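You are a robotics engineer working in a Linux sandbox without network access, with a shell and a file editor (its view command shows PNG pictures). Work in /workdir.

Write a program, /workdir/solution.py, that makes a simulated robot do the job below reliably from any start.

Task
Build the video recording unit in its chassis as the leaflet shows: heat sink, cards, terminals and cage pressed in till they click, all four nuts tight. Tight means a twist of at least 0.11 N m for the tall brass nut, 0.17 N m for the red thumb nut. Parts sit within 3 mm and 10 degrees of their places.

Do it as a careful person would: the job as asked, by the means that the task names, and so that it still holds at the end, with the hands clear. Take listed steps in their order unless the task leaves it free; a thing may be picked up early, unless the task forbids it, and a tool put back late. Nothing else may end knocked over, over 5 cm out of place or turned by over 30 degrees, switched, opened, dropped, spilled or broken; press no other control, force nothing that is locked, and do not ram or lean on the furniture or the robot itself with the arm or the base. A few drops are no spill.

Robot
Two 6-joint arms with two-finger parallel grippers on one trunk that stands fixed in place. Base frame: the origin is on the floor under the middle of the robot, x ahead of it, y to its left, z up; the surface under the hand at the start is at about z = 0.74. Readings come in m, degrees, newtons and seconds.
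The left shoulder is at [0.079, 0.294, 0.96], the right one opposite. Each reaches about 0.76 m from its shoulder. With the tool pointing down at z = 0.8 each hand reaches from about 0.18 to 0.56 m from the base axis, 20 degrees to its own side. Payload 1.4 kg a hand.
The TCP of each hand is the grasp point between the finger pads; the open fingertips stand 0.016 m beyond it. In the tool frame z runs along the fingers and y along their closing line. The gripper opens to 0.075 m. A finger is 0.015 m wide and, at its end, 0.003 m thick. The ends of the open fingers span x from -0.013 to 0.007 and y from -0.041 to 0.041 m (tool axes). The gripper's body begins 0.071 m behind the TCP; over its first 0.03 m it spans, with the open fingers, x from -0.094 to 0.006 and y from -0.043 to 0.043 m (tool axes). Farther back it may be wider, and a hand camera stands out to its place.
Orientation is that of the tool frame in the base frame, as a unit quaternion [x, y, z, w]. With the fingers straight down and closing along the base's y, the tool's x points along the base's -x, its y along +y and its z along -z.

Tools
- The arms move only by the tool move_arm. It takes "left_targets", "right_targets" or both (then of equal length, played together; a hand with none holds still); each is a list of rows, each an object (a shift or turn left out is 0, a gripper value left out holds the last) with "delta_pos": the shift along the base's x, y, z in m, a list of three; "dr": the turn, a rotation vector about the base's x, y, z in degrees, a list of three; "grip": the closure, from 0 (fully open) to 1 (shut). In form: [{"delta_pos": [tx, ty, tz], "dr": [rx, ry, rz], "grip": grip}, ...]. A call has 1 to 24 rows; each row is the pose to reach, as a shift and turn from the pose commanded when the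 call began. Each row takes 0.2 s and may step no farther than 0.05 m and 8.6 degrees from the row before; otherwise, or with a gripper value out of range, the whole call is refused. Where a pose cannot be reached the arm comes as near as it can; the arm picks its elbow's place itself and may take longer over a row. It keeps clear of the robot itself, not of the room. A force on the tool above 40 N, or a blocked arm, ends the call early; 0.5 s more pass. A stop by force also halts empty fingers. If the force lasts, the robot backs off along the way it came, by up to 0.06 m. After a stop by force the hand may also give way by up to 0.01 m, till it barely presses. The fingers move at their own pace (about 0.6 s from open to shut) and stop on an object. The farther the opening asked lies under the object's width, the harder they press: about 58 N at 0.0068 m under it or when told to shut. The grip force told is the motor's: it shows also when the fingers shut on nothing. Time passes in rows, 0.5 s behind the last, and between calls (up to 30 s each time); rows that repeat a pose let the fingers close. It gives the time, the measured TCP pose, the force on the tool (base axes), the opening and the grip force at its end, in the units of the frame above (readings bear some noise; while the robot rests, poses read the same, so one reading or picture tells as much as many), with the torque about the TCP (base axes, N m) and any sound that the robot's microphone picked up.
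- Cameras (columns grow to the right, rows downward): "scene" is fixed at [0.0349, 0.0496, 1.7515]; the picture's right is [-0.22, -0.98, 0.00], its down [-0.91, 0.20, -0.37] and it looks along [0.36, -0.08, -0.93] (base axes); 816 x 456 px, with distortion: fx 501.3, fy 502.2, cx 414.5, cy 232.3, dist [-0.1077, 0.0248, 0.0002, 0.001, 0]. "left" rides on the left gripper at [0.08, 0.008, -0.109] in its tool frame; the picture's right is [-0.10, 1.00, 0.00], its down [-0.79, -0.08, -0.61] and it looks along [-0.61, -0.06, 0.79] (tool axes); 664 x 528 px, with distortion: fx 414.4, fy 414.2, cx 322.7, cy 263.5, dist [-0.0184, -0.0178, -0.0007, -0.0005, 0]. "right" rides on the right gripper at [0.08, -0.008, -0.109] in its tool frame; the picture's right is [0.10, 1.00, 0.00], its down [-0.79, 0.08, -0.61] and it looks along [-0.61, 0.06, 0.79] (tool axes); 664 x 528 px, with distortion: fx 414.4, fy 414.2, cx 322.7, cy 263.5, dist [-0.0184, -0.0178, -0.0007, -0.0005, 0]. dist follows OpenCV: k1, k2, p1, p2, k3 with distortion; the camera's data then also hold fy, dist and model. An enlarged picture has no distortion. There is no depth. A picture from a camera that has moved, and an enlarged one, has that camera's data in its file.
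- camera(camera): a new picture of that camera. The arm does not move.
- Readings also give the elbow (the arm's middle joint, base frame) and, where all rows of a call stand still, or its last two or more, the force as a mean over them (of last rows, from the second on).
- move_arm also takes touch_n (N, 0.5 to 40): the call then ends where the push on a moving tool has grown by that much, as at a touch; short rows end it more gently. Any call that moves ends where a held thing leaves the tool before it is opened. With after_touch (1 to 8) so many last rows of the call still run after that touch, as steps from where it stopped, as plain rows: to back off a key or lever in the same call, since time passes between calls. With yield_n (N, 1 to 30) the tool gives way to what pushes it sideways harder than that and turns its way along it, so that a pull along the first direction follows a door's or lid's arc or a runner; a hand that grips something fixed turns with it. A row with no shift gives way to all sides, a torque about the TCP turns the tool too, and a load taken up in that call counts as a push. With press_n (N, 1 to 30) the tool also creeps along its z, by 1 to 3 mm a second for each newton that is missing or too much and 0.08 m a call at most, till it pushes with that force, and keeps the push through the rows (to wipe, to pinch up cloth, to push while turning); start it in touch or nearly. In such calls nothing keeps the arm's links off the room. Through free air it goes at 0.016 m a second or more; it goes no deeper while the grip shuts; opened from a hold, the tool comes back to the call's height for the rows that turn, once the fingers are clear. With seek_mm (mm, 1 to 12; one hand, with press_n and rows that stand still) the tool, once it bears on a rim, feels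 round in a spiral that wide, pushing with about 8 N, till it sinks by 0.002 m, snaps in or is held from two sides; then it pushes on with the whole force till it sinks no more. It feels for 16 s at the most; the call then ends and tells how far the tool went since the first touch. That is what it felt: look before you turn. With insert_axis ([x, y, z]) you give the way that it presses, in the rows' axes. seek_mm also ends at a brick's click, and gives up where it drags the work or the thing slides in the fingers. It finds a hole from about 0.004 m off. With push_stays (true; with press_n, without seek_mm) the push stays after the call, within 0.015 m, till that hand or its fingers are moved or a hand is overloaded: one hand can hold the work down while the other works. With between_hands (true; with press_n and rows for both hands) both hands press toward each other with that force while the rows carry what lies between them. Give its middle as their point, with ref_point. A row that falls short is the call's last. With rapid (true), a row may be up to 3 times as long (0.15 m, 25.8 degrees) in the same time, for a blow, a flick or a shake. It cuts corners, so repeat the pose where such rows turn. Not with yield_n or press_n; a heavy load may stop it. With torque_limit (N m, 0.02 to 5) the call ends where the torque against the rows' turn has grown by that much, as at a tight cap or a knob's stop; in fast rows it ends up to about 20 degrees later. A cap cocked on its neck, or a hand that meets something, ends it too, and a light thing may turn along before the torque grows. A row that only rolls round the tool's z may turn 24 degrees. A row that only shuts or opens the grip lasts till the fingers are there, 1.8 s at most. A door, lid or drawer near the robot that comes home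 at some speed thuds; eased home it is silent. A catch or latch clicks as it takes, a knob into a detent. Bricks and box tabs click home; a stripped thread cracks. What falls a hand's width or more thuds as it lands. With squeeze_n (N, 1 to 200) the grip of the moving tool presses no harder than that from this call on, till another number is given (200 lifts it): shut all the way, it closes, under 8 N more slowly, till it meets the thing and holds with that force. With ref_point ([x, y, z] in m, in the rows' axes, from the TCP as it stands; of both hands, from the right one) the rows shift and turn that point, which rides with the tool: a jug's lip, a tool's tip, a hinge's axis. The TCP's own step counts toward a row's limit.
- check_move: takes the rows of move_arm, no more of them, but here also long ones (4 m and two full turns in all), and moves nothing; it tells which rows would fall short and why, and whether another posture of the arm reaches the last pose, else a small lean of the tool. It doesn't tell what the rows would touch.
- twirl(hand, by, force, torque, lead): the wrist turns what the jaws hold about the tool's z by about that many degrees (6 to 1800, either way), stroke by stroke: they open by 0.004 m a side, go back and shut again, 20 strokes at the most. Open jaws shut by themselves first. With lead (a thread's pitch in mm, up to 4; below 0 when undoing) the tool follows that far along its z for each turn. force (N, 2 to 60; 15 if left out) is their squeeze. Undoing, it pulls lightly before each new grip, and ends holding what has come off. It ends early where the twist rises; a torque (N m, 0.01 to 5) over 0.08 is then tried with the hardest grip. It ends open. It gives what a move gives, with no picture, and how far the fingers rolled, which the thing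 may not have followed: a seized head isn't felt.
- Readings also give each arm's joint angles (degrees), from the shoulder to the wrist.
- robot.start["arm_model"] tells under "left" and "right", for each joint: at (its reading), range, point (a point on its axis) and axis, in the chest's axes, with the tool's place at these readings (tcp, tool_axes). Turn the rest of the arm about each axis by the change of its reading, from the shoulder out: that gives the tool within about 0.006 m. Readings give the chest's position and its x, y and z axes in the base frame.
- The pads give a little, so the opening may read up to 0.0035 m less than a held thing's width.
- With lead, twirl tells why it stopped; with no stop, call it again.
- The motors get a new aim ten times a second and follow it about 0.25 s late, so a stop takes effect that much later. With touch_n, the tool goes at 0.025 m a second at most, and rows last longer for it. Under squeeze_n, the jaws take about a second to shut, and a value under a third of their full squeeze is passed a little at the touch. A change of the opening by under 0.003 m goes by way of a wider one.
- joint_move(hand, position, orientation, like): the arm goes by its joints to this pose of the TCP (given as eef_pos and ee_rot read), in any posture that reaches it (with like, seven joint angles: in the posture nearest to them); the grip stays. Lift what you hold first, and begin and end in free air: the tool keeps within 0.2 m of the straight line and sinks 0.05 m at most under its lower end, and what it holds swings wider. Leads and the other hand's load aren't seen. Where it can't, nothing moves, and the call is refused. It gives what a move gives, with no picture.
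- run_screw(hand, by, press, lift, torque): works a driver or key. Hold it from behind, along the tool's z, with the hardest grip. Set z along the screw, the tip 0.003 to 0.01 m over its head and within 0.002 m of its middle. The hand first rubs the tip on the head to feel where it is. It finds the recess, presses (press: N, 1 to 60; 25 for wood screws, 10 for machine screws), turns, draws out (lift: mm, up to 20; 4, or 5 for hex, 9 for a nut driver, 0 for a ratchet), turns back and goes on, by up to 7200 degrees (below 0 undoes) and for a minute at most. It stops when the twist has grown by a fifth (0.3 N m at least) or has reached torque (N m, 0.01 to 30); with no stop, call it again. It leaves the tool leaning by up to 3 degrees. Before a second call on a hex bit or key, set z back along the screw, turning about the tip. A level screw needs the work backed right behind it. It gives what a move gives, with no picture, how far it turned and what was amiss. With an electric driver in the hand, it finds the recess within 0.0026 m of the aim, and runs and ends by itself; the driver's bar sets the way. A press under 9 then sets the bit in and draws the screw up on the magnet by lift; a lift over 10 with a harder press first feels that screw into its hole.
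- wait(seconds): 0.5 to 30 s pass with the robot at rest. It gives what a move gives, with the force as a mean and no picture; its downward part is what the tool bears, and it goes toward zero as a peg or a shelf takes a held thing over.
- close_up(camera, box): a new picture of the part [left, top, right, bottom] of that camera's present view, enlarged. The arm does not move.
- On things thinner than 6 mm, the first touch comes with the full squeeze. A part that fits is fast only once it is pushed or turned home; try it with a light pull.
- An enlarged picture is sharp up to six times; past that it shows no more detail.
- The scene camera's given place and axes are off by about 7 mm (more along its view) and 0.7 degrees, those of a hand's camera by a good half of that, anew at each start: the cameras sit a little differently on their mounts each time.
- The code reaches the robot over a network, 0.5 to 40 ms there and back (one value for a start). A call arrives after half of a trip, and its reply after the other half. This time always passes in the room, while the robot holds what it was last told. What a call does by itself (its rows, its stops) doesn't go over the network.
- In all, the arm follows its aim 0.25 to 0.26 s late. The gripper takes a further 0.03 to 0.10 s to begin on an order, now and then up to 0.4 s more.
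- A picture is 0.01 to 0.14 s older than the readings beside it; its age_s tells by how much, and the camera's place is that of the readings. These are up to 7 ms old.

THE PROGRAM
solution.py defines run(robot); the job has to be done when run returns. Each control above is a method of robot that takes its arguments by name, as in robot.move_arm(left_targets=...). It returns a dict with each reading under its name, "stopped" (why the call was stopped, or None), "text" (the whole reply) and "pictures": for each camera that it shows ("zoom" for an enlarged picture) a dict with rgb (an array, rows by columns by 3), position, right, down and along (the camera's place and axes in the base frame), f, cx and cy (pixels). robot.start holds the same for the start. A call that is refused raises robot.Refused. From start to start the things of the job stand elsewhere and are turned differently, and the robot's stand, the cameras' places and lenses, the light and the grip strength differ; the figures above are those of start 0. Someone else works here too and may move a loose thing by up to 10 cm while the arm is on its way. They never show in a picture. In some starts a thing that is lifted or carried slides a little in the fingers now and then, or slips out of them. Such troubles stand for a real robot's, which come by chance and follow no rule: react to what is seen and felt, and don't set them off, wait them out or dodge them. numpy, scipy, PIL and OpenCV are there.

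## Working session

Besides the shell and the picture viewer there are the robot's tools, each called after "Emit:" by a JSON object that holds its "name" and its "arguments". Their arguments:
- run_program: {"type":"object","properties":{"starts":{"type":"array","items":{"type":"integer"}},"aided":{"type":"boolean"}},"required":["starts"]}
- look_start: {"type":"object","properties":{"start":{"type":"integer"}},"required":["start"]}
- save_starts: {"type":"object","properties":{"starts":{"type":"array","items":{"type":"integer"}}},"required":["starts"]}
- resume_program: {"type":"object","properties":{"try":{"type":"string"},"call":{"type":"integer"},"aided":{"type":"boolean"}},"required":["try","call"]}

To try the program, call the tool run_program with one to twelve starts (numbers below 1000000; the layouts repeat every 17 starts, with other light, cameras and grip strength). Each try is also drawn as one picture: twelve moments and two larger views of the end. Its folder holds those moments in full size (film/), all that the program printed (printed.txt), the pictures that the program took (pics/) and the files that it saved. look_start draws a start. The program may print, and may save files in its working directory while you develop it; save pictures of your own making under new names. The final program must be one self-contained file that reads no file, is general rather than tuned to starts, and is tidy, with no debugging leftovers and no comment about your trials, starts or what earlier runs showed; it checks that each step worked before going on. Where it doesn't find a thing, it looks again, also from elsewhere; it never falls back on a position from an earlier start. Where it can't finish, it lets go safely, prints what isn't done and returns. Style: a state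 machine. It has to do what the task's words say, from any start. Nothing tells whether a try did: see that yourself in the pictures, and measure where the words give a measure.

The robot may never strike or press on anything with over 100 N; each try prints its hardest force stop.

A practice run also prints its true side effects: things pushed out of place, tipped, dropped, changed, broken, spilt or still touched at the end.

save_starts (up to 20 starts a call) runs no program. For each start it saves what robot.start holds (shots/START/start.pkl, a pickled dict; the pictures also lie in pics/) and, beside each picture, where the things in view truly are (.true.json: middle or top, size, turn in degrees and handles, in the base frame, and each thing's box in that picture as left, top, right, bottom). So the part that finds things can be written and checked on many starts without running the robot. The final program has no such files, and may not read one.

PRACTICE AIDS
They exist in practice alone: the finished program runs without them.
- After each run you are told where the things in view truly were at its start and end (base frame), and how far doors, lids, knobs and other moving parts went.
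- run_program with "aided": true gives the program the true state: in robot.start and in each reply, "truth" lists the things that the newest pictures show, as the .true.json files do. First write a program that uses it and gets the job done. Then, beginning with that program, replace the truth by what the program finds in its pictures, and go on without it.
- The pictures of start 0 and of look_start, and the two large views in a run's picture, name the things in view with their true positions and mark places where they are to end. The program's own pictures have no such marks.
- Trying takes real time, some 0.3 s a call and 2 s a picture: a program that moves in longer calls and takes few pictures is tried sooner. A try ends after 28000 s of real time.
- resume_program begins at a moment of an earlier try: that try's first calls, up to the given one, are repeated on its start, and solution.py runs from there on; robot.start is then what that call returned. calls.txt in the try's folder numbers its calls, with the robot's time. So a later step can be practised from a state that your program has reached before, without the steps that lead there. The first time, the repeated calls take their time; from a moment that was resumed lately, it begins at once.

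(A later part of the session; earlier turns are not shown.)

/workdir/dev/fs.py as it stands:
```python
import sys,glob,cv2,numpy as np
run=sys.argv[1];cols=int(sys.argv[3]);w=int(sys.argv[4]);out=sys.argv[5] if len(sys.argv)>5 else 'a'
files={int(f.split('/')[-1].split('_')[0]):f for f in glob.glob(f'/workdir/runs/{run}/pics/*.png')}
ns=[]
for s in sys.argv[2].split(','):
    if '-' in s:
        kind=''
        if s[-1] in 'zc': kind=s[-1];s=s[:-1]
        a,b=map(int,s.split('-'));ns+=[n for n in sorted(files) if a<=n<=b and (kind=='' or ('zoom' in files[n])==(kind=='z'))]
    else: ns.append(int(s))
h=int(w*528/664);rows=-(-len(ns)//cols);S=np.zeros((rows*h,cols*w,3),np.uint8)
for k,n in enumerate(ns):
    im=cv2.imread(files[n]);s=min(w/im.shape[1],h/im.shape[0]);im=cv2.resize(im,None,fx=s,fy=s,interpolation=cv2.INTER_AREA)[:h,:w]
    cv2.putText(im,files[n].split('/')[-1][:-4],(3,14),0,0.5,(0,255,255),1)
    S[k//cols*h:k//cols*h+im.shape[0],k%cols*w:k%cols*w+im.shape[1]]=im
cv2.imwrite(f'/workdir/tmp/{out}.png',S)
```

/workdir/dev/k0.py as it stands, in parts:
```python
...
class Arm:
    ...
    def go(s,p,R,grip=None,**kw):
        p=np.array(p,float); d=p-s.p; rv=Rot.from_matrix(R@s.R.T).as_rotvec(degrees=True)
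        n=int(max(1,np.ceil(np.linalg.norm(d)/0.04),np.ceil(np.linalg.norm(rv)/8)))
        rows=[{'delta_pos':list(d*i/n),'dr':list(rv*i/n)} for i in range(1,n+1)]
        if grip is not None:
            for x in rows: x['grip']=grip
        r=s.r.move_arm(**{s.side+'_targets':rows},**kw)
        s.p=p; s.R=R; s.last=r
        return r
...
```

```bash
cd /workdir; python dev/fs.py 035_start152 91,93,96,98,100,105,110,114,117,128,129,137,149,164,170,175,182,190,197,204 5 330 a; ls runs/035_start156/pics | grep png | tail -190 | tr '\n' ' ' | sed 's/.png//g' | cut -c1-1500; echo; ls runs/035_start159/pics | grep png | tail -110 | tr '\n' ' ' | sed 's/.png//g'; cat runs/035_start152/printed.txt | head -5
```

```text
1407_right 1410_right 1415_right 1418_right 1420_right 1423_right 1425_right 1427_right 1429_right 1431_right 1435_right 1437_right 1439_right 1443_right 1447_right 1450_right 1452_right 1454_right 240_left 241_zoom 246_left 247_zoom 258_left 259_zoom 267_left 268_zoom 280_left 281_zoom 290_left 291_zoom 303_left 304_zoom 306_left 307_zoom 314_left 315_zoom 324_left 325_zoom 328_left 329_zoom 407_left 408_zoom 411_left 412_zoom 420_left 421_zoom 426_left 427_zoom 433_left 434_zoom 438_left 439_zoom 451_left 452_zoom 454_left 455_zoom 457_left 458_zoom 461_left 462_zoom 472_left 473_zoom 476_left 477_zoom 480_left 481_zoom 484_left 485_zoom 494_left 495_zoom 498_left 499_zoom 509_left 510_zoom 513_left 514_zoom 525_left 526_zoom 528_left 529_zoom 538_left 539_zoom 549_left 550_zoom 555_left 556_zoom 560_left 561_zoom 579_left 580_zoom 589_left 590_zoom 595_left 596_zoom 600_left 601_zoom 621_left 622_zoom 630_left 631_zoom 636_left 637_zoom 648_left 649_zoom 658_left 659_zoom 664_left 665_zoom 676_left 677_zoom 685_left 686_zoom 690_left 691_zoom 697_left 698_zoom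 701_left 702_zoom 710_left 711_zoom 713_left 714_zoom 718_left 719_zoom 725_left 726_zoom 728_left 729_zoom 731_left 732_zoom 734_left 735_zoom 743_left 744_zoom 747_left 748_zoom 753_left 754_zoom 766_left 767_zoom 776_left 777_zoom 783_left 784_zoom 789_left 790_zoom 795_left 796_zoom 798_left 799_zoom 809_left 810_zoom 814_left 815_zoom 821_left 822_zoom 827_left 828_zoom 830_left 831_zoom 843_left 844_zoom 850_le

446_zoom 450_left 451_zoom 463_zoom 465_zoom 467_right 470_right 472_right 474_right 475_zoom 478_left 479_zoom 489_left 490_zoom 500_left 501_zoom 513_left 514_zoom 519_left 520_zoom 524_left 525_zoom 544_left 545_zoom 555_left 556_zoom 561_left 562_zoom 566_left 567_zoom 587_left 588_zoom 597_left 598_zoom 600_left 601_zoom 615_right 616_zoom 626_right 627_zoom 634_right 635_zoom 645_right 646_zoom 656_right 657_zoom 659_right 660_zoom 662_right 663_zoom 670_right 671_zoom 678_right 679_zoom 689_right 690_zoom 692_right 693_zoom 695_right 696_zoom 705_right 706_zoom 715_right 716_zoom 727_right 728_zoom 730_right 731_zoom 733_right 734_zoom 742_right 743_zoom 752_right 753_zoom 763_right 764_zoom 768_right 769_zoom 771_right 772_zoom 781_right 782_zoom 790_right 791_zoom 801_right 802_zoom 804_right 805_zoom 807_right 808_zoom 817_right 818_zoom 826_right 827_zoom 837_right 838_zoom 840_right 841_zoom 843_right 844_zoom 853_right 854_zoom 863_right 864_zoom 874_right 875_zoom 877_right 878_zoom 880_right 881_zoom Trouble in lower: the brass nut does not go in
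Trouble in lower: the brass nut does not go in
Trouble in lower: the brass nut does not go in
Trouble in align: something is in the hand's way
Trouble in lower: the brass nut does not go in
```

View /workdir/tmp/a.png

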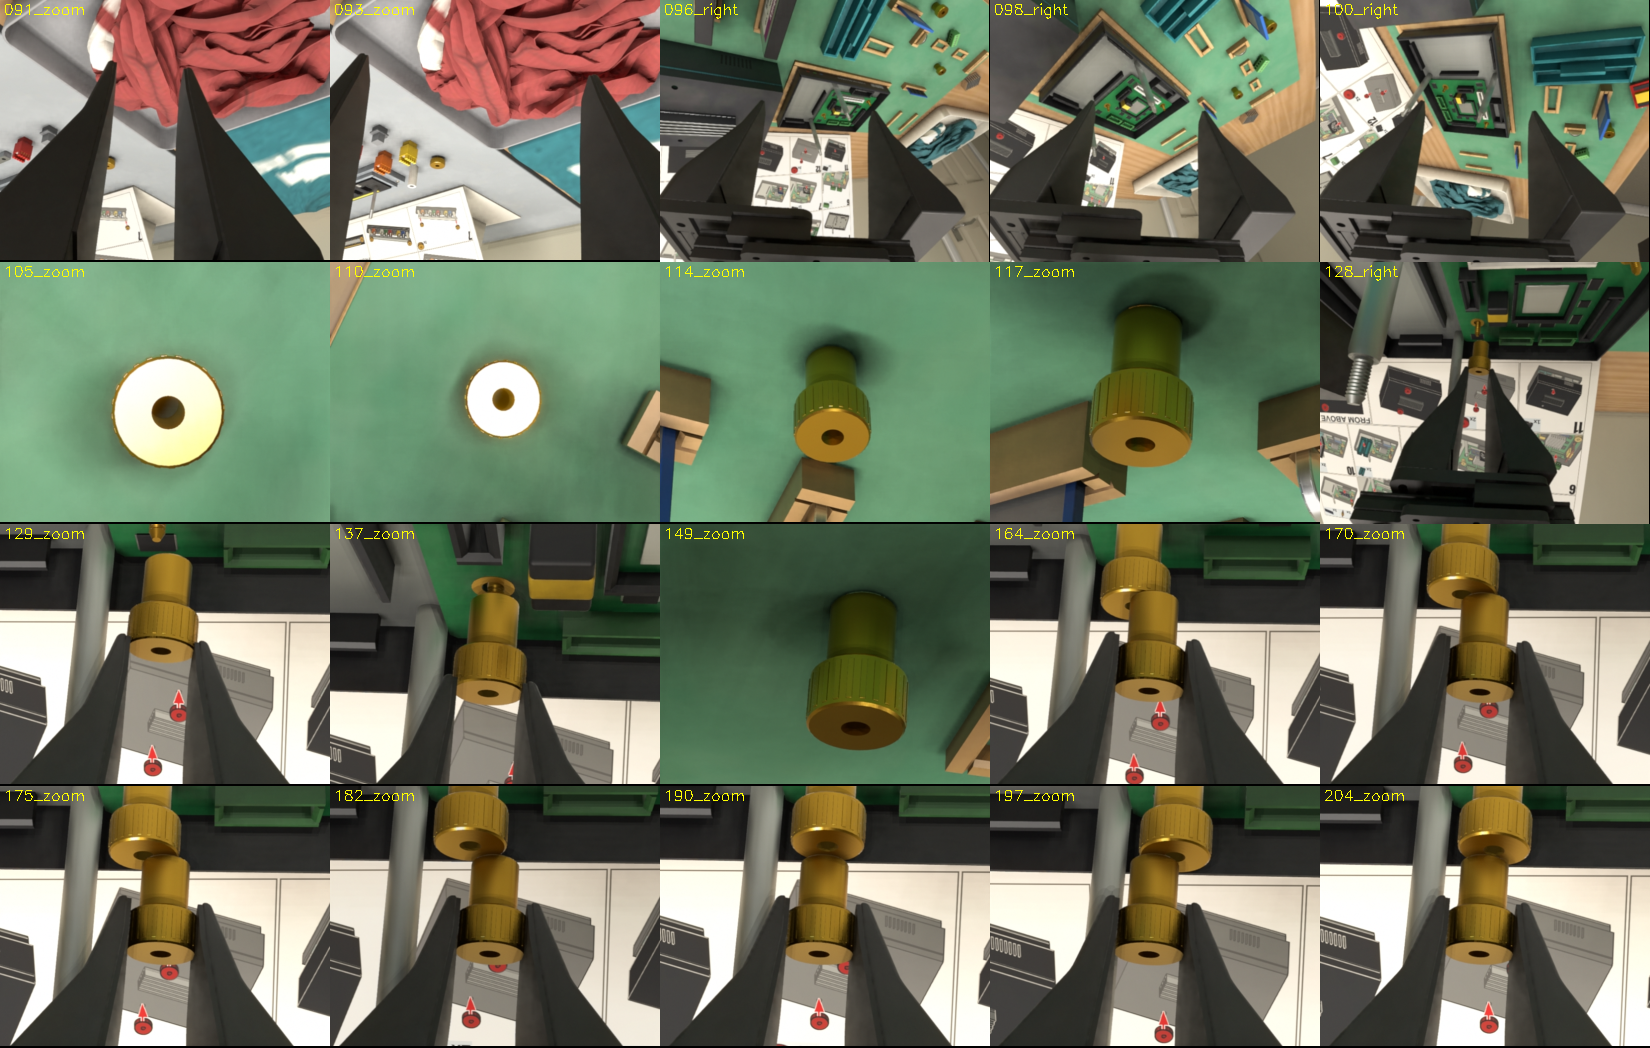

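```bash
cd /workdir; ls runs/035_start156/pics | grep png | sort -n | sed 's/.png//' | awk -F_ '$1>900' | head -40 | tr '\n' ' '; python dev/fs.py 035_start159 615,616,626,627,634,635,646,657,660,663,671,679 4 400 b
```

```text
901_left 902_zoom 975_left 976_zoom 979_zoom 981_zoom 983_right 985_right 988_right 990_right 993_right 995_right 997_right 999_right 1003_right 1007_right 1010_right 1012_right 1015_right 1019_right 1023_right 1026_right 1033_right 1036_right 1039_right 1041_right 1043_right 1045_right 1047_right 1049_right 1053_right 1055_right 1057_right 1059_right 1061_right 1063_right 1065_right 1068_right 1073_right 1075_right 
```

View /workdir/tmp/b.png

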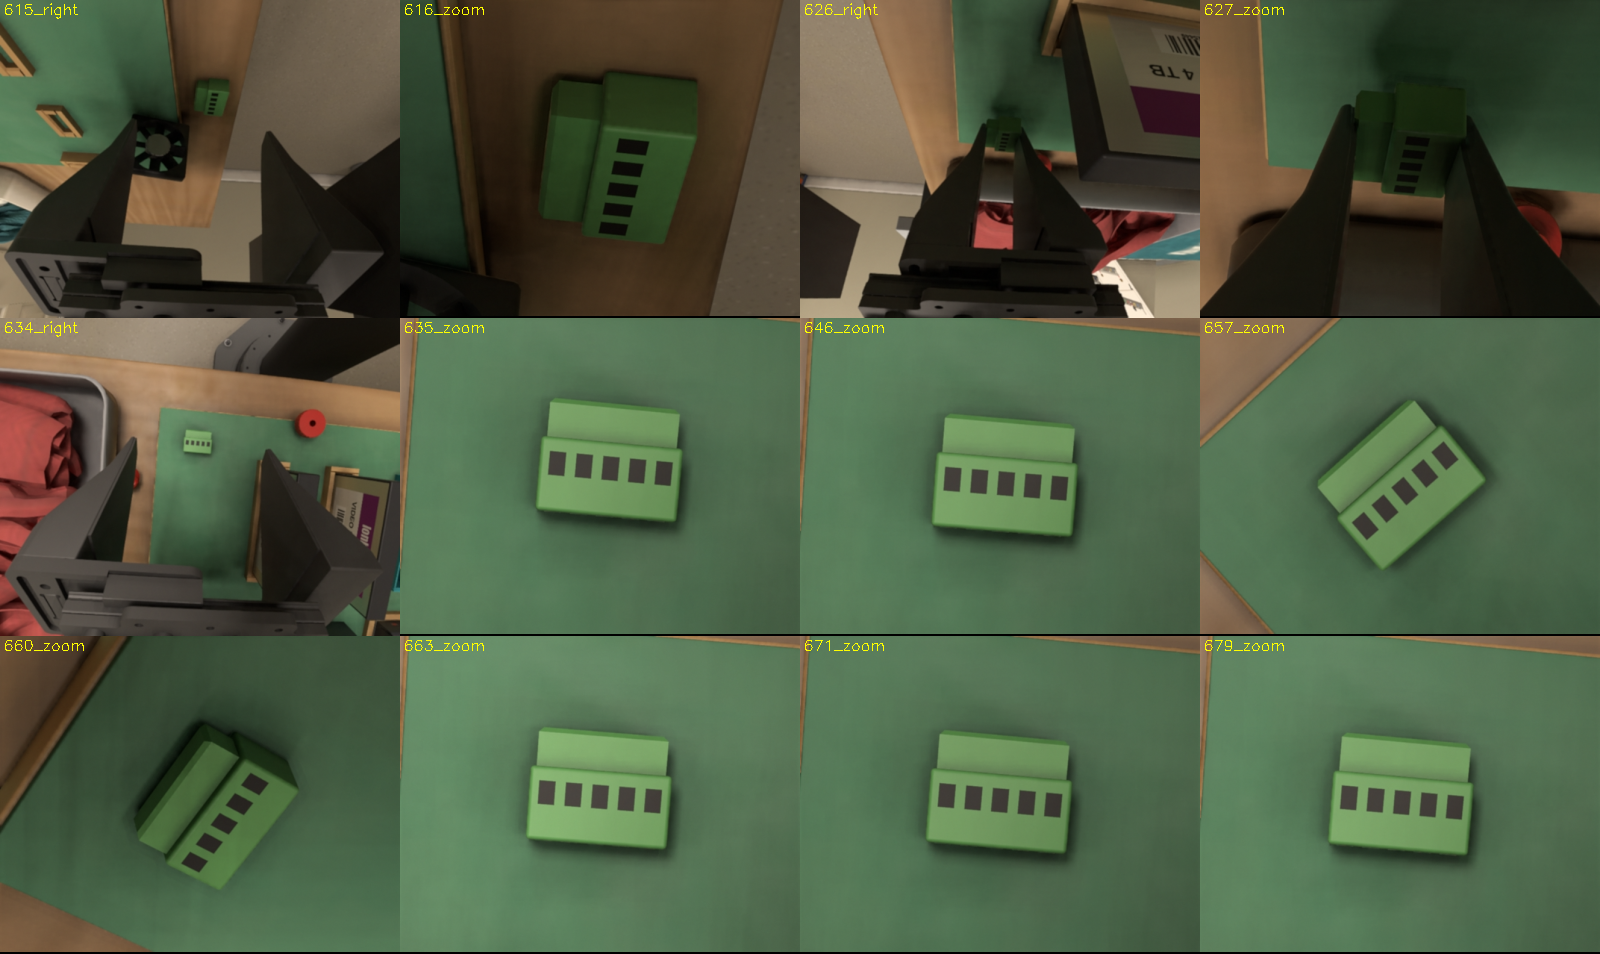

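```bash
cd /workdir; python dev/fs.py 035_start156 979,981,983,985,988,990,993,995 4 400 b; awk '$1>=575 && $1<=625' runs/035_start159/calls.txt | tr '\n' ';' | sed 's/move_arm/m/g'; ls runs/035_start159/film; cat runs/035_start159/pics/634_right.json
```

```text
575 960.0 s m;576 961.1 s m;577 966.9 s m;578 966.9 s camera;579 966.9 s close_up;580 968.0 s m;581 970.5 s m;582 971.4 s m;583 972.7 s m;584 973.7 s wait;585 976.2 s m;586 977.2 s wait;587 978.1 s m;588 979.7 s camera;589 979.7 s close_up;590 980.8 s m;591 983.1 s m;592 984.0 s m;593 985.3 s m;594 986.3 s wait;595 988.9 s m;596 989.9 s wait;597 990.8 s m;598 993.6 s m;599 993.6 s camera;600 993.6 s close_up;601 996.0 s m;602 996.0 s camera;603 996.0 s close_up;604 1001.4 s m;605 1001.4 s camera;606 1001.4 s close_up;607 1002.5 s m;608 1004.8 s m;609 1006.1 s m;610 1008.7 s m;611 1009.7 s wait;612 1010.6 s m;613 1012.0 s camera;614 1012.0 s close_up;615 1013.1 s m;616 1015.4 s m;617 1016.7 s m;618 1019.2 s m;619 1020.2 s wait;620 1021.1 s m;621 1022.3 s camera;622 1022.4 s close_up;623 1023.4 s m;624 1025.5 s m;625 1026.8 s m;00_0s.png
01_45s.png
02_84s.png
03_136s.png
04_199s.png
05_311s.png
06_430s.png
07_638s.png
08_750s.png
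09_922s.png
10_1078s.png
11_1294s.png
{"position": [0.2964, -0.3121, 0.9786], "right": [-0.0336, 0.9984, 0.0455], "down": [0.998, 0.0311, 0.0542], "along": [0.0527, 0.0473, -0.9974], "f": 414.4, "cx": 322.7, "cy": 263.5, "fy": 414.2, "dist": [-0.0184, -0.0178, -0.0007, -0.0005, 0], "model": "radial", "age_s": 0.046}
```

View /workdir/tmp/b.png

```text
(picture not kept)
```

```bash
cd /workdir; cat src/k_plan.py
```

```text
# ---------------------------------------------------------------------------------------------- choosing grasps

# Where each part may be gripped: closing axis, the box between the two faces, and what such a grip costs extra.
HANDLES = {
    "board": [(1, (-12, 6), (-30, -18), (2, 14.7), 0), (0, (-12, 6), (-30, -18), (2, 14.7), 0.5),
              (1, (-12, 12), (37.8, 46.2), (2, 8.6), 7), (0, (-42.2, -33.8), (-16, 16), (2, 8.7), 7)],
    "brass nut": [(1, (-0.5, 0.5), (-8, 8), (13.5, 21.5), 0)],
    "red nut": [(1, (-0.5, 0.5), (-12, 12), (5.5, 13.5), 0)],
    "coin cell": [(1, (-7.5, 7.5), (-1.6, 1.6), (2, 19), 0)],
    "heat sink": [(1, (-16, 16), (-16, 16), (0, 18.3), 0), (0, (-16, 16), (-16, 16), (0, 18.3), 0.7)],
    "power card": [(1, (-8, 8), (-5, 5), (10.8, 28.8), 0), (0, (-21, 21), (-1, 1), (0, 32), 0.5)],
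    "memory card": [(1, (-1, 1), (-27, 27), (0, 28), 0.5), (0, (-2.2, 2.2), (-12, 12), (10, 25), 0)],
    "terminal": [(1, (-5, 5), (-12, 12), (6, 18), 0), (0, (-5, 5), (-12, 12), (6, 18), 0)],
    "fan": [(1, (-5, 5), (-20, 20), (0, 40), 0), (0, (-5, 5), (-20, 20), (0, 40), 0.5)],
    "filter": [(1, (-1.5, 1.5), (-20, 20), (0, 56), 0.5), (0, (-1.5, 1.5), (-15, 15), (42, 56), 0)],
    "cage": [(1, (-22, 22), (-1.9, 1.9), (20, 40), 0), (1, (-20, 20), (-27, 27), (5, 22), 2)],
    "disk": [(1, (-25, 25), (-7.5, 7.5), (40, 70), 0)],
    "lid": [(0, (-14, 14), (-24, 24), (66, 83), 0)]}
# More handles, for parts that lie awkwardly.
SPARE_HANDLES = {
    "brass nut": [(2, (-4, 4), (-4, 4), (0, 22), 2)], "red nut": [(2, (-4, 4), (-4, 4), (0, 14), 2)],
    "coin cell": [(0, (-10, 10), (-1.6, 1.6), (9.5, 10.5), 2)], "heat sink": [(2, (-16, 16), (-16, 16), (0, 18.3), 1)],
    "power card": [(2, (-12, 12), (-1, 1), (0, 32), 1)], "memory card": [(2, (-1, 1), (-14, 14), (0, 28), 1)],
    "terminal": [(2, (-3, 3), (-11, 11), (0, 18), 1)], "filter": [(2, (-1.5, 1.5), (-14, 14), (0, 56), 1)],
    "disk": [(2, (-25, 25), (-7.5, 7.5), (0, 70), 2), (1, (20, 50), (-7.5, 7.5), (40, 70), 2)]}
# The axes that may point up when a part is laid down on the way, and the holders that keep it upright.
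RESTS = {"board": [Z], "brass nut": [Z, X, -Z], "red nut": [Z, X, -Z], "coin cell": [Y], "heat sink": [Z, X, Y],
         "power card": [Y], "memory card": [X], "terminal": [Z, X, Y], "fan": [Z, X], "filter": [X], "cage": [Z, Y],
         "disk": [X], "lid": [Z]}
STANDS = {"power card": ["power card"], "memory card": ["memory card"], "coin cell": ["coin cell"], "filter": ["filter"],
          "disk": ["disk a", "disk b"]}
LEAST_ROOM, REGRASP = 0.2, 6.0
# The levels of the fingertips on the lid's ribs, the middle of those ribs and the point between the lid's holes.
LID_GRIPS, LID_RIBS, LID_HOLES = (69.0, 71.5), at(0, 0, 76), at(0, POSTS[0][1], SHOULDER_Z - LID_Z)


class Grips:
    """Tool poses in a part's frame, with their widths and costs. Those of a group have the same orientation.
    Bold grips are more, and they make do with narrower margins."""

    def __init__(self, kind, bold, poses, width, cost, group):
        self.poses, self.width, self.cost, self.group = map(np.array, (poses, width, cost, group))
        self.first = np.flatnonzero(np.diff(self.group, prepend=-1))
        self.bold, self.release_gap, self.leeway = (True, 0.2, 1.0) if bold else (False, 0.8, LEEWAY)
        self.pick_gap = 6.0 if kind == "lid" else 1.5 if bold else 3.0

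    def least(self, values):
        return np.minimum.reduceat(values, self.first)

    def shell(self, side, width, rough):
        return hand_shell(side, width, rough) * np.float32([1, 1, 1, 0.35 if self.bold else 1])


@functools.lru_cache(2)
def grips_of(kind, bold=False):
    """All ways to lay the finger pads on a handle. A wide patch of contact is cheap
    if it lies near the part's middle and well inside the pads."""
    rows, depths, ample = [], (3, 4.5) * bold + (6, 8, 10, 12.5, 15, 18, 22, 27), 5.2 if "nut" in kind else 3.6
    for axis, *ranges, extra in HANDLES[kind] + SPARE_HANDLES.get(kind, []) * bold:
        closing, start = np.eye(3)[axis], -Z if axis < 2 else X
        face = np.array(list(itertools.product(*([np.mean(r)] if k == axis else np.linspace(*r, int(np.ptp(r)) + 1)
                                                 for k, r in enumerate(ranges)))))
        middle = face.mean(0)
        for sign, turn in itertools.product((1, -1), range(0, 360, 3 if axis < 2 else 9)):
            z = spin(turn * closing) @ start
            if z[2] > -0.4 and kind in ALWAYS_UPRIGHT or turn and kind == "coin cell" and axis == 1:
                continue
            R = np.array([np.cross(sign * closing, z), sign * closing, z]).T
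            local = (face - middle) @ R
            places = np.array([(x, 0, local[:, 2].min() + depth - 16) for depth in depths for x in (-6, -3, 0, 3, 6, 10, 14)])
            if kind == "lid":
                lowest = ((places[:, None] + FINGER_TIP) @ R[2]).min(1) + middle[2]
                places = np.vstack([places + (level - lowest[:, None]) * R[2] for level in LID_GRIPS])[::2]
            x, z = (local[:, k] - places[:, k, None] for k in (0, 2))
            inside = np.min([FINGER_FRONT - x, 16 - z, 0.755 * (x - FINGER[0][1] - 0.87 * (z - 16)), z + 13.5], 0)
            on, margin = inside > 1.5 - 0.9 * bold, np.sort(inside, 1)[:, -min(8, len(face) // 2)]
            count = np.maximum(on.sum(1), 1)
            centre = on @ face / count[:, None]
            spread = np.sqrt(np.maximum(on @ (face ** 2).sum(1) / count - (centre ** 2).sum(1), 1e-6))
            off, rim = np.linalg.norm(np.cross(centre - middle, start), axis=1), np.abs((on * x).sum(1) / count + 2)
            cost = (2.6 / spread) ** 2 + (off / 7) ** 2 + (rim / 9) ** 2 + (np.maximum(ample - margin, 0) / 1.3) ** 2
            group = rows[-1][3] + 1 if rows else 0
            rows += [(pose(middle + R @ p, R), np.ptp(ranges[axis]), extra + c, group) for p, c in zip(places, cost) if c < 4.5 + 5.5 * bold]
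    return Grips(kind, bold, *zip(*rows))


def twins(kind, T):
    """The poses in which a part looks just as at T. The side that is up counts as its top."""
    middle = MODELS[kind].middle
    if kind not in ROUND:
        poses = np.array([T @ pose(middle - S @ middle, S) for S in SYMMETRIES.get(kind, HALF_TURN[:1])])
        return poses[poses[:, 2, 2] > poses[:, 2, 2].max() - 0.4]
    poses = np.array([T @ turned(HERE, a * ROUND[kind], middle) for a in range(360)])
    if kind == "coin cell":
        return poses[::3]
    if abs(T[2, 2]) > 0.94:
        return poses[::10]
    level = np.abs(poses[:180, 2, 1]).argmin()
    return poses[(level + np.add.outer((0, 180), (0, -12, 12, -24, 24, -36, 36)).ravel()) % 360]


def like(kind, T, other):
    """The pose nearest to another one in which a part looks just as at T."""
    if kind not in ROUND:
        return min(twins(kind, T), key=lambda twin: gap(twin, other)[1])
    middle, axis, now = MODELS[kind].middle, T[:3, :3] @ ROUND[kind], other[:3, :3] @ ROUND[kind]
    R = spin(swing(now, axis if axis @ now > 0 or kind != "coin cell" else -axis)) @ other[:3, :3]
    return pose(apply(T, middle) - R @ middle, R)


def slack(poses, point, tilts, lifts=(0,), axes=(X, Y)):
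    """The poses, also tilted about a point and raised, and what each of these departures costs (a column)."""
    turns = [0 * X] + [sign * a * axis for a in tilts for axis in axes for sign in (1, -1)]
    ways = list(itertools.product(poses, turns, lifts))
    return (np.array([shifted(turned(T, turn, point), lift * Z) for T, turn, lift in ways]),
            np.array([[0.7 * np.linalg.norm(turn) + 0.6 * lift] for _, turn, lift in ways]))


def behind_trunk(arm, tools):
    """Whether the trunk stands between the hand's camera and the fingertips."""
    tools = arm.kit @ tools
    eye, tip = (tools @ arm.mount)[..., :3, 3] + 20 * Z, tools[..., :3, 3]
    return (eye[..., 0] < TRUNK_EDGE[0]) & (np.cross(tip - eye, at(TRUNK_EDGE[0], 0, TRUNK_EDGE[1] + 5) - eye)[..., 1] < 0)


def posture_cost(arm, tools, least=LEEWAY):
    """Joints near their limits, a leaning hand and a camera that looks along the table or at the trunk all cost."""
    spare = arm.reach(tools)
    lean, sight = (np.degrees(np.arccos(np.clip(-tools[..., 2, :3] @ axis, -1, 1))) for axis in (Z, arm.mount[:3, 2]))
    cost = (np.maximum(12 - spare, 0) / 5.5) ** 2 + (lean / 60) ** 2 + (np.maximum(sight - 55, 0) / 16) ** 2
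    cost += 4 * np.maximum(LEEWAY - spare, 0) + 4 * behind_trunk(arm, tools)
    return np.where((spare > least) & (lean < 70), cost, np.inf)


def room_cost(room):
    return np.where(room > LEAST_ROOM, (np.maximum(3 - room, 0) / 1.4) ** 2, np.inf)


class Site:
    """What it costs an arm to hold a part at any of some poses, and lift above them, with each grip.
    The costs start as lower bounds."""

    def __init__(self, arm, relief, grips, poses, gap_, wanted=True, extra=0.0, lift=0.0):
        self.arm, self.relief, self.grips, self.poses, self.gap = arm, relief, grips, poses, gap_
        self.base = np.full((len(poses), len(grips.cost)), np.inf)
        for row, T, more in zip(self.base, poses, np.broadcast_to(extra, self.base.shape)):
            tools = T @ grips.poses[grips.first]
            slope = np.degrees(np.arcsin(np.abs(tools[:, 2, 1]).clip(0, 1)))
            rough = np.where((slope < 32) & (leeway(arm.readings(tools)) > -6) & (tools[:, 2, 2] < -0.3), (slope / 16) ** 2, np.inf)
            some = np.flatnonzero(np.isfinite(rough[grips.group]) & wanted)
            row[some] = posture_cost(arm, T @ grips.poses[some], grips.leeway) + rough[grips.group[some]] + more[some]
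            if lift:
                row[some] += np.clip(1 - arm.reach(shifted(T, lift * Z) @ grips.poses[some]), 0, 12)
        self.cost, self.sure = self.base.copy(), ~np.isfinite(self.base)
        self.measure(*np.nonzero(~self.sure), True)

    def measure(self, k, i, rough=False):
        for width in np.unique(self.grips.width[i]):
            some = (self.grips.width[i] == width) & ~self.sure[k, i]
            a, b = k[some], i[some]
            room = self.relief.room(self.poses[a] @ self.grips.poses[b], self.grips.shell(self.arm.side, width + 2 * self.gap, rough))
            self.cost[a, b] = self.base[a, b] + room_cost(room)
            self.sure[a, b] = not rough


class InHand:
    """Stands for the site where a part was taken: only the grips nearest to the one that holds it are open."""

    def __init__(self, arm, grips):
        self.grips, self.poses = grips, [HERE]
        self.cost = np.full((1, len(grips.cost)), np.inf)
        self.sure = np.ones(self.cost.shape, bool)
        if arm.load:
            tools = np.array([inv(T) @ arm.T for T in twins(arm.load.kind, arm.T @ arm.load.T)])[:, None, :3]
            apart = (((tools - grips.poses[:, :3]) * (30, 30, 30, 1)) ** 2).sum((2, 3))
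            self.cost[0, apart.argmin(1)[apart.min(1) < apart.min() + 4]] = 0

    def measure(self, k, i):
        pass


def cheapest(sites, extra=0.0, bound=np.inf):
    """The cheapest grip that serves at all the sites: its cost, its number and the part's pose at each site."""
    for batch in range(20, 400, 10):
        total = sites[0].grips.cost + extra + sum(site.cost.min(0) for site in sites)
        best = np.argsort(total)[:batch]
        best = best[total[best] < bound]
        choices = [site.cost[:, best].argmin(0) for site in sites]
        sure = np.all([site.sure[k, best] for site, k in zip(sites, choices)], 0)
        if not len(best):
            break
        n = sure.argmax()
        if sure[n] and total[best[n]] < total[best[0]] + 0.3:
            return total[best[n]], best[n], [site.poses[k[n]] for site, k in zip(sites, choices)]
        for site, k in zip(sites, choices):
            site.measure(k, best)
    return np.inf, None, None


def on_ground(model, R):
    """The pose with that orientation in which the part touches z = 0 with its middle over the origin."""
    return pose(-(R @ model.middle) * (1, 1, 0) - (model.corners @ R[2]).min() * Z, R)


def free_places(relief, corners, hollow, rng):
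    """Frames on level ground, spread over the table, in which the outline of some corners meets nothing.
    A hollow part may stand over low things."""
    level = np.min([ground(FIELD + 9 * d) for d in (X, -X, Y, -Y)], 0)
    blocked = (relief.height(FIELD, 5) > level + 0.5) | (FIELD[..., 0] < TABLE_FRONT + 15) | (FIELD[..., 0] > MAT[0][1] + 20)
    blocked = blocked + 1e4 * (relief.height(FIELD, 5) > 45)
    reach = int(np.linalg.norm(corners[:, :2], axis=1).max() / FIELD_CELL) + 1
    places = []
    for R in (spin(a * Z) for a in range(0, 360, 15)):
        foot = np.zeros((2 * reach + 1,) * 2, np.float32)
        outline = cv2.convexHull(np.round((corners @ R.T)[:, 1::-1] / FIELD_CELL + reach).astype(np.int32))
        cv2.drawContours(foot, [outline], 0, 1e-4 if hollow else 1, -1)
        cv2.drawContours(foot, [outline], 0, 1, 1)
        free = cv2.filter2D(np.pad(np.float32(blocked), 1, constant_values=1), -1, foot, borderType=cv2.BORDER_REPLICATE)[1:-1, 1:-1] < 0.5
        margin = np.minimum(cv2.distanceTransform(np.uint8(free), cv2.DIST_L2, 3), 4)[free]
        spots = FIELD[free][np.argsort(rng.random(len(margin)) - margin)]
        spots = spots[np.unique(np.floor(spots[:, 0] / 25) * 100 + np.floor(spots[:, 1] / 25), return_index=True)[1]]
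        places += [pose(spot + ground(spot) * Z, R) for spot in spots]
    return rng.permutation(np.reshape(places, (-1, 4, 4)))


class Rest:
    """One way of putting a part down, and the places (frames on the ground) where there is room for it."""

    def __init__(self, kind, relief, rng, up=None, holder=None):
        model, R = MODELS[kind], np.eye(3) if holder else spin(swing(up, Z))
        self.model, self.holder, self.T = model, holder, on_ground(model, R)
        angles = np.array([(0, 0, 0)] + [a * axis for axis in (X, Y) for a in (-6, -3, 3, 6)], float)
        angles = angles[:1] if model.radius > 45 else angles * (0.7 if holder else 1)
        self.leans = np.array([on_ground(model, spin(a) @ R) for a in angles])
        self.leans[:, :2, 3] *= not holder
        self.lean_costs = (np.linalg.norm(angles, axis=1, keepdims=True) / (3 if holder else 5)) ** 2
        if holder:
            self.places = np.array([pose((*HOLDERS[holder][0], 0), R) for R in HALF_TURN])
            if (relief.height(self.places[:1, :3, 3]) > 1).any():
                self.places = self.places[:0]
            return
        self.places = free_places(relief, apply(self.T, model.corners), kind == "lid", rng)[:450]

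    def ground_costs(self, grips):
        """For each grip: what the ground and the part itself make it cost to take the part up, and to put it down."""
        costs = []
        for T in self.leans:
            tools, cost = T @ grips.poses, np.full(len(grips.cost), np.inf)
            for width in np.unique(grips.width):
                some = (grips.width == width) & (np.abs(tools[:, 2, 1]) < 0.02) & (tools[:, 2, 2] < -0.3)
                shell = grips.shell("left", width, True)
                cost[some] = room_cost((tools[some, 2, :3] @ shell[:, :3].T - shell[:, 3]).min(1) + tools[some, 2, 3])
            costs.append(cost)
        up, relief = np.full(len(grips.cost), np.inf), Relief([(self.model, self.T)], alone=True)
        for width, rough in itertools.product(np.unique(grips.width), (True, False)):
            some = (grips.width == width) & np.isfinite(costs[0] if rough else up)
            up[some] = room_cost(relief.room(self.T @ grips.poses[some], grips.shell("left", width + 2 * grips.pick_gap, rough)))
        return up, np.min(costs + self.lean_costs, 0)

    def place_costs(self, arm, relief, grips, useful):
        """Rough costs for each place and each useful group of grips."""
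        costs = np.full((len(self.places), len(grips.first)), np.inf)
        for k in range(0, len(self.places), 50):
            tools = self.places[k:k + 50, None] @ self.T @ grips.poses[grips.first[useful]]
            some = posture_cost(arm, tools)
            free = np.isfinite(some)
            tools = tools[free]
            tools[:, 2, 3] += 6
            some[free] += np.where(relief.room(tools, hand_shell(arm.side, 30, True)[::5]) > 0, 0, np.inf)
            costs[k:k + 50, useful] = some
        return costs


class Move:
    """An arm takes a part at start, with the tool at pick, and holds it with the tool at grip (both in the part's
    frame). It carries the part to end: its seat, a holder or the ground. Let go there, the part comes to rest."""

    def __init__(self, side, grips, number, thing, start, end, onto, rest):
        self.side, self.grip, self.width = side, grips.poses[number], grips.width[number]
        self.start, self.end, self.onto, self.rest = like(thing.kind, thing.T, start), end, onto, rest
        self.pick = inv(self.start) @ start @ self.grip

    def turn_back(self, load, origin):
        """Makes this a move that returns a held part to where it was taken."""
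        holders = [name for name in STANDS.get(load.kind, ()) if np.linalg.norm(origin[:2, 3] - HOLDERS[name][0]) < 5]
        self.grip, self.end, self.rest, self.onto = inv(load.T), origin, origin, (holders + ["ground"])[0]


def rests_of(kind, before, relief, rng):
    """The ways to put a part down. The holder that it stood in before is none of them."""
    rests = [Rest(kind, relief, rng, up=up) for up in RESTS[kind]]
    rests += [Rest(kind, before, rng, holder=name) for name in STANDS.get(kind, ())]
    return [rest for rest in rests if len(rest.places)]


def plan(bench, arms, thing, seat, prices, rng):
    """The next move that brings a part toward its seat. prices: extra costs for each arm, a regrasp and a direct move."""
    least, move = plan_with(grips_of(thing.kind), bench, arms, thing, seat, prices, rng)
    if least > 20:
        cost, other = plan_with(grips_of(thing.kind, True), bench, arms, thing, seat, prices, rng)
        if cost + 7 < least:
            return cost + 7, other
    return least, move


def plan_with(grips, bench, arms, thing, goal, prices, rng):
    kind, relief, loose = thing.kind, bench.relief(thing), grips.bold and goal.fastening != "thread"
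    if kind == "lid":
        starts, askew = slack([thing.T], apply(thing.T, LID_RIBS), (4, 8, 12, 16) * loose, axes=[thing.T[:3, 1]])
    else:
        starts, askew = slack(twins(kind, thing.T), thing.middle, (4,) * loose)
    goals, awry = slack(twins(kind, pose(goal.place)), goal.place + LID_HOLES * (kind == "lid"), (3,) * loose,
                        (0, min(goal.depth - 2.5, 6))[:1 + (loose and not goal.fastening)])
    if kind == "memory card":
        awry = awry + (np.maximum(np.degrees(np.arccos(-grips.poses[:, 2, 2].clip(-1, 1))) - 38, 0) / 6) ** 2
    pick = {side: Site(arm, bench.relief(), grips, starts, grips.pick_gap, extra=prices[side] + askew)
            if thing in bench.things else InHand(arm, grips) for side, arm in arms.items()}
    seat = {side: Site(arm, relief, grips, goals, grips.release_gap, extra=awry, lift=goal.headroom) for side, arm in arms.items()}
    least, move = np.inf, None
    for side in arms:
        cost, number, poses = cheapest([pick[side], seat[side]], prices["direct"], least)
        if cost < least:
            least, move = cost, Move(side, grips, number, thing, *poses, "seat", pose(goal.place))
    debug(f"  direct {least:.1f}; pick", [round(cheapest([s])[0], 1) for s in pick.values()], "seat", [round(cheapest([s])[0], 1) for s in seat.values()])  #d
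    step = prices["regrasp"]
    if least < step + 3:
        return least, move
    rests = rests_of(kind, bench.relief(), relief, rng)
    grounds = [rest.ground_costs(grips) for rest in rests]
    tables = [{side: rest.place_costs(arm, relief, grips, np.isfinite(grips.least(down))) for side, arm in arms.items()}
              for rest, (_, down) in zip(rests, grounds)]

    def over_places(table, costs):
        return np.min([(table[side] + grips.least(grips.cost + costs[side])).min(1) for side in arms], 0)

    onward = {side: np.full(len(grips.cost), np.inf) for side in arms}
    for again in range(3):
        ahead = [over_places(table, {side: up + np.minimum(seat[side].cost.min(0), onward[side]) for side in arms})
                 for table, (up, _) in zip(tables, grounds)]
        for side in arms if again < 2 and rests else ():
            onward[side] = step + prices["delay"] + np.min([down + (table[side] + value[:, None]).min(0)[grips.group]
                                              for table, value, (_, down) in zip(tables, ahead, grounds)], 0)
    offers = sorted((total, n, j) for n, (table, value, (_, down)) in enumerate(zip(tables, ahead, grounds))
                    for j, total in enumerate(step + value + over_places(table, {s: down + pick[s].cost.min(0) for s in arms})))
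    good = 0
    for total, n, j in offers[:70]:
        if total > least - 0.5 or good >= 12:
            break
        rest, (up, down) = rests[n], grounds[n]
        place, first, then = rest.places[j], (np.inf, None), np.inf
        for side, arm in arms.items():
            site = Site(arm, relief, grips, place @ rest.leans, grips.pick_gap, np.isfinite(down + pick[side].cost.min(0)), rest.lean_costs)
            cost, number, poses = cheapest([pick[side], site], bound=min(first[0], least - step))
            if cost < first[0]:
                first = cost, Move(side, grips, number, thing, *poses, rest.holder or "ground", place @ rest.T)
        for side, arm in arms.items() if first[1] else ():
            site = Site(arm, relief, grips, (place @ rest.T)[None], grips.pick_gap, np.isfinite(up), 0.5 * (side != first[1].side))
            then = min(then, cheapest([site, seat[side]], up, then)[0])
            then = min(then, cheapest([site], up + onward[side], then)[0])
        good += np.isfinite(then)
        if first[0] + step + then < least:
            least, move = first[0] + step + then, first[1]
    return least, move
```

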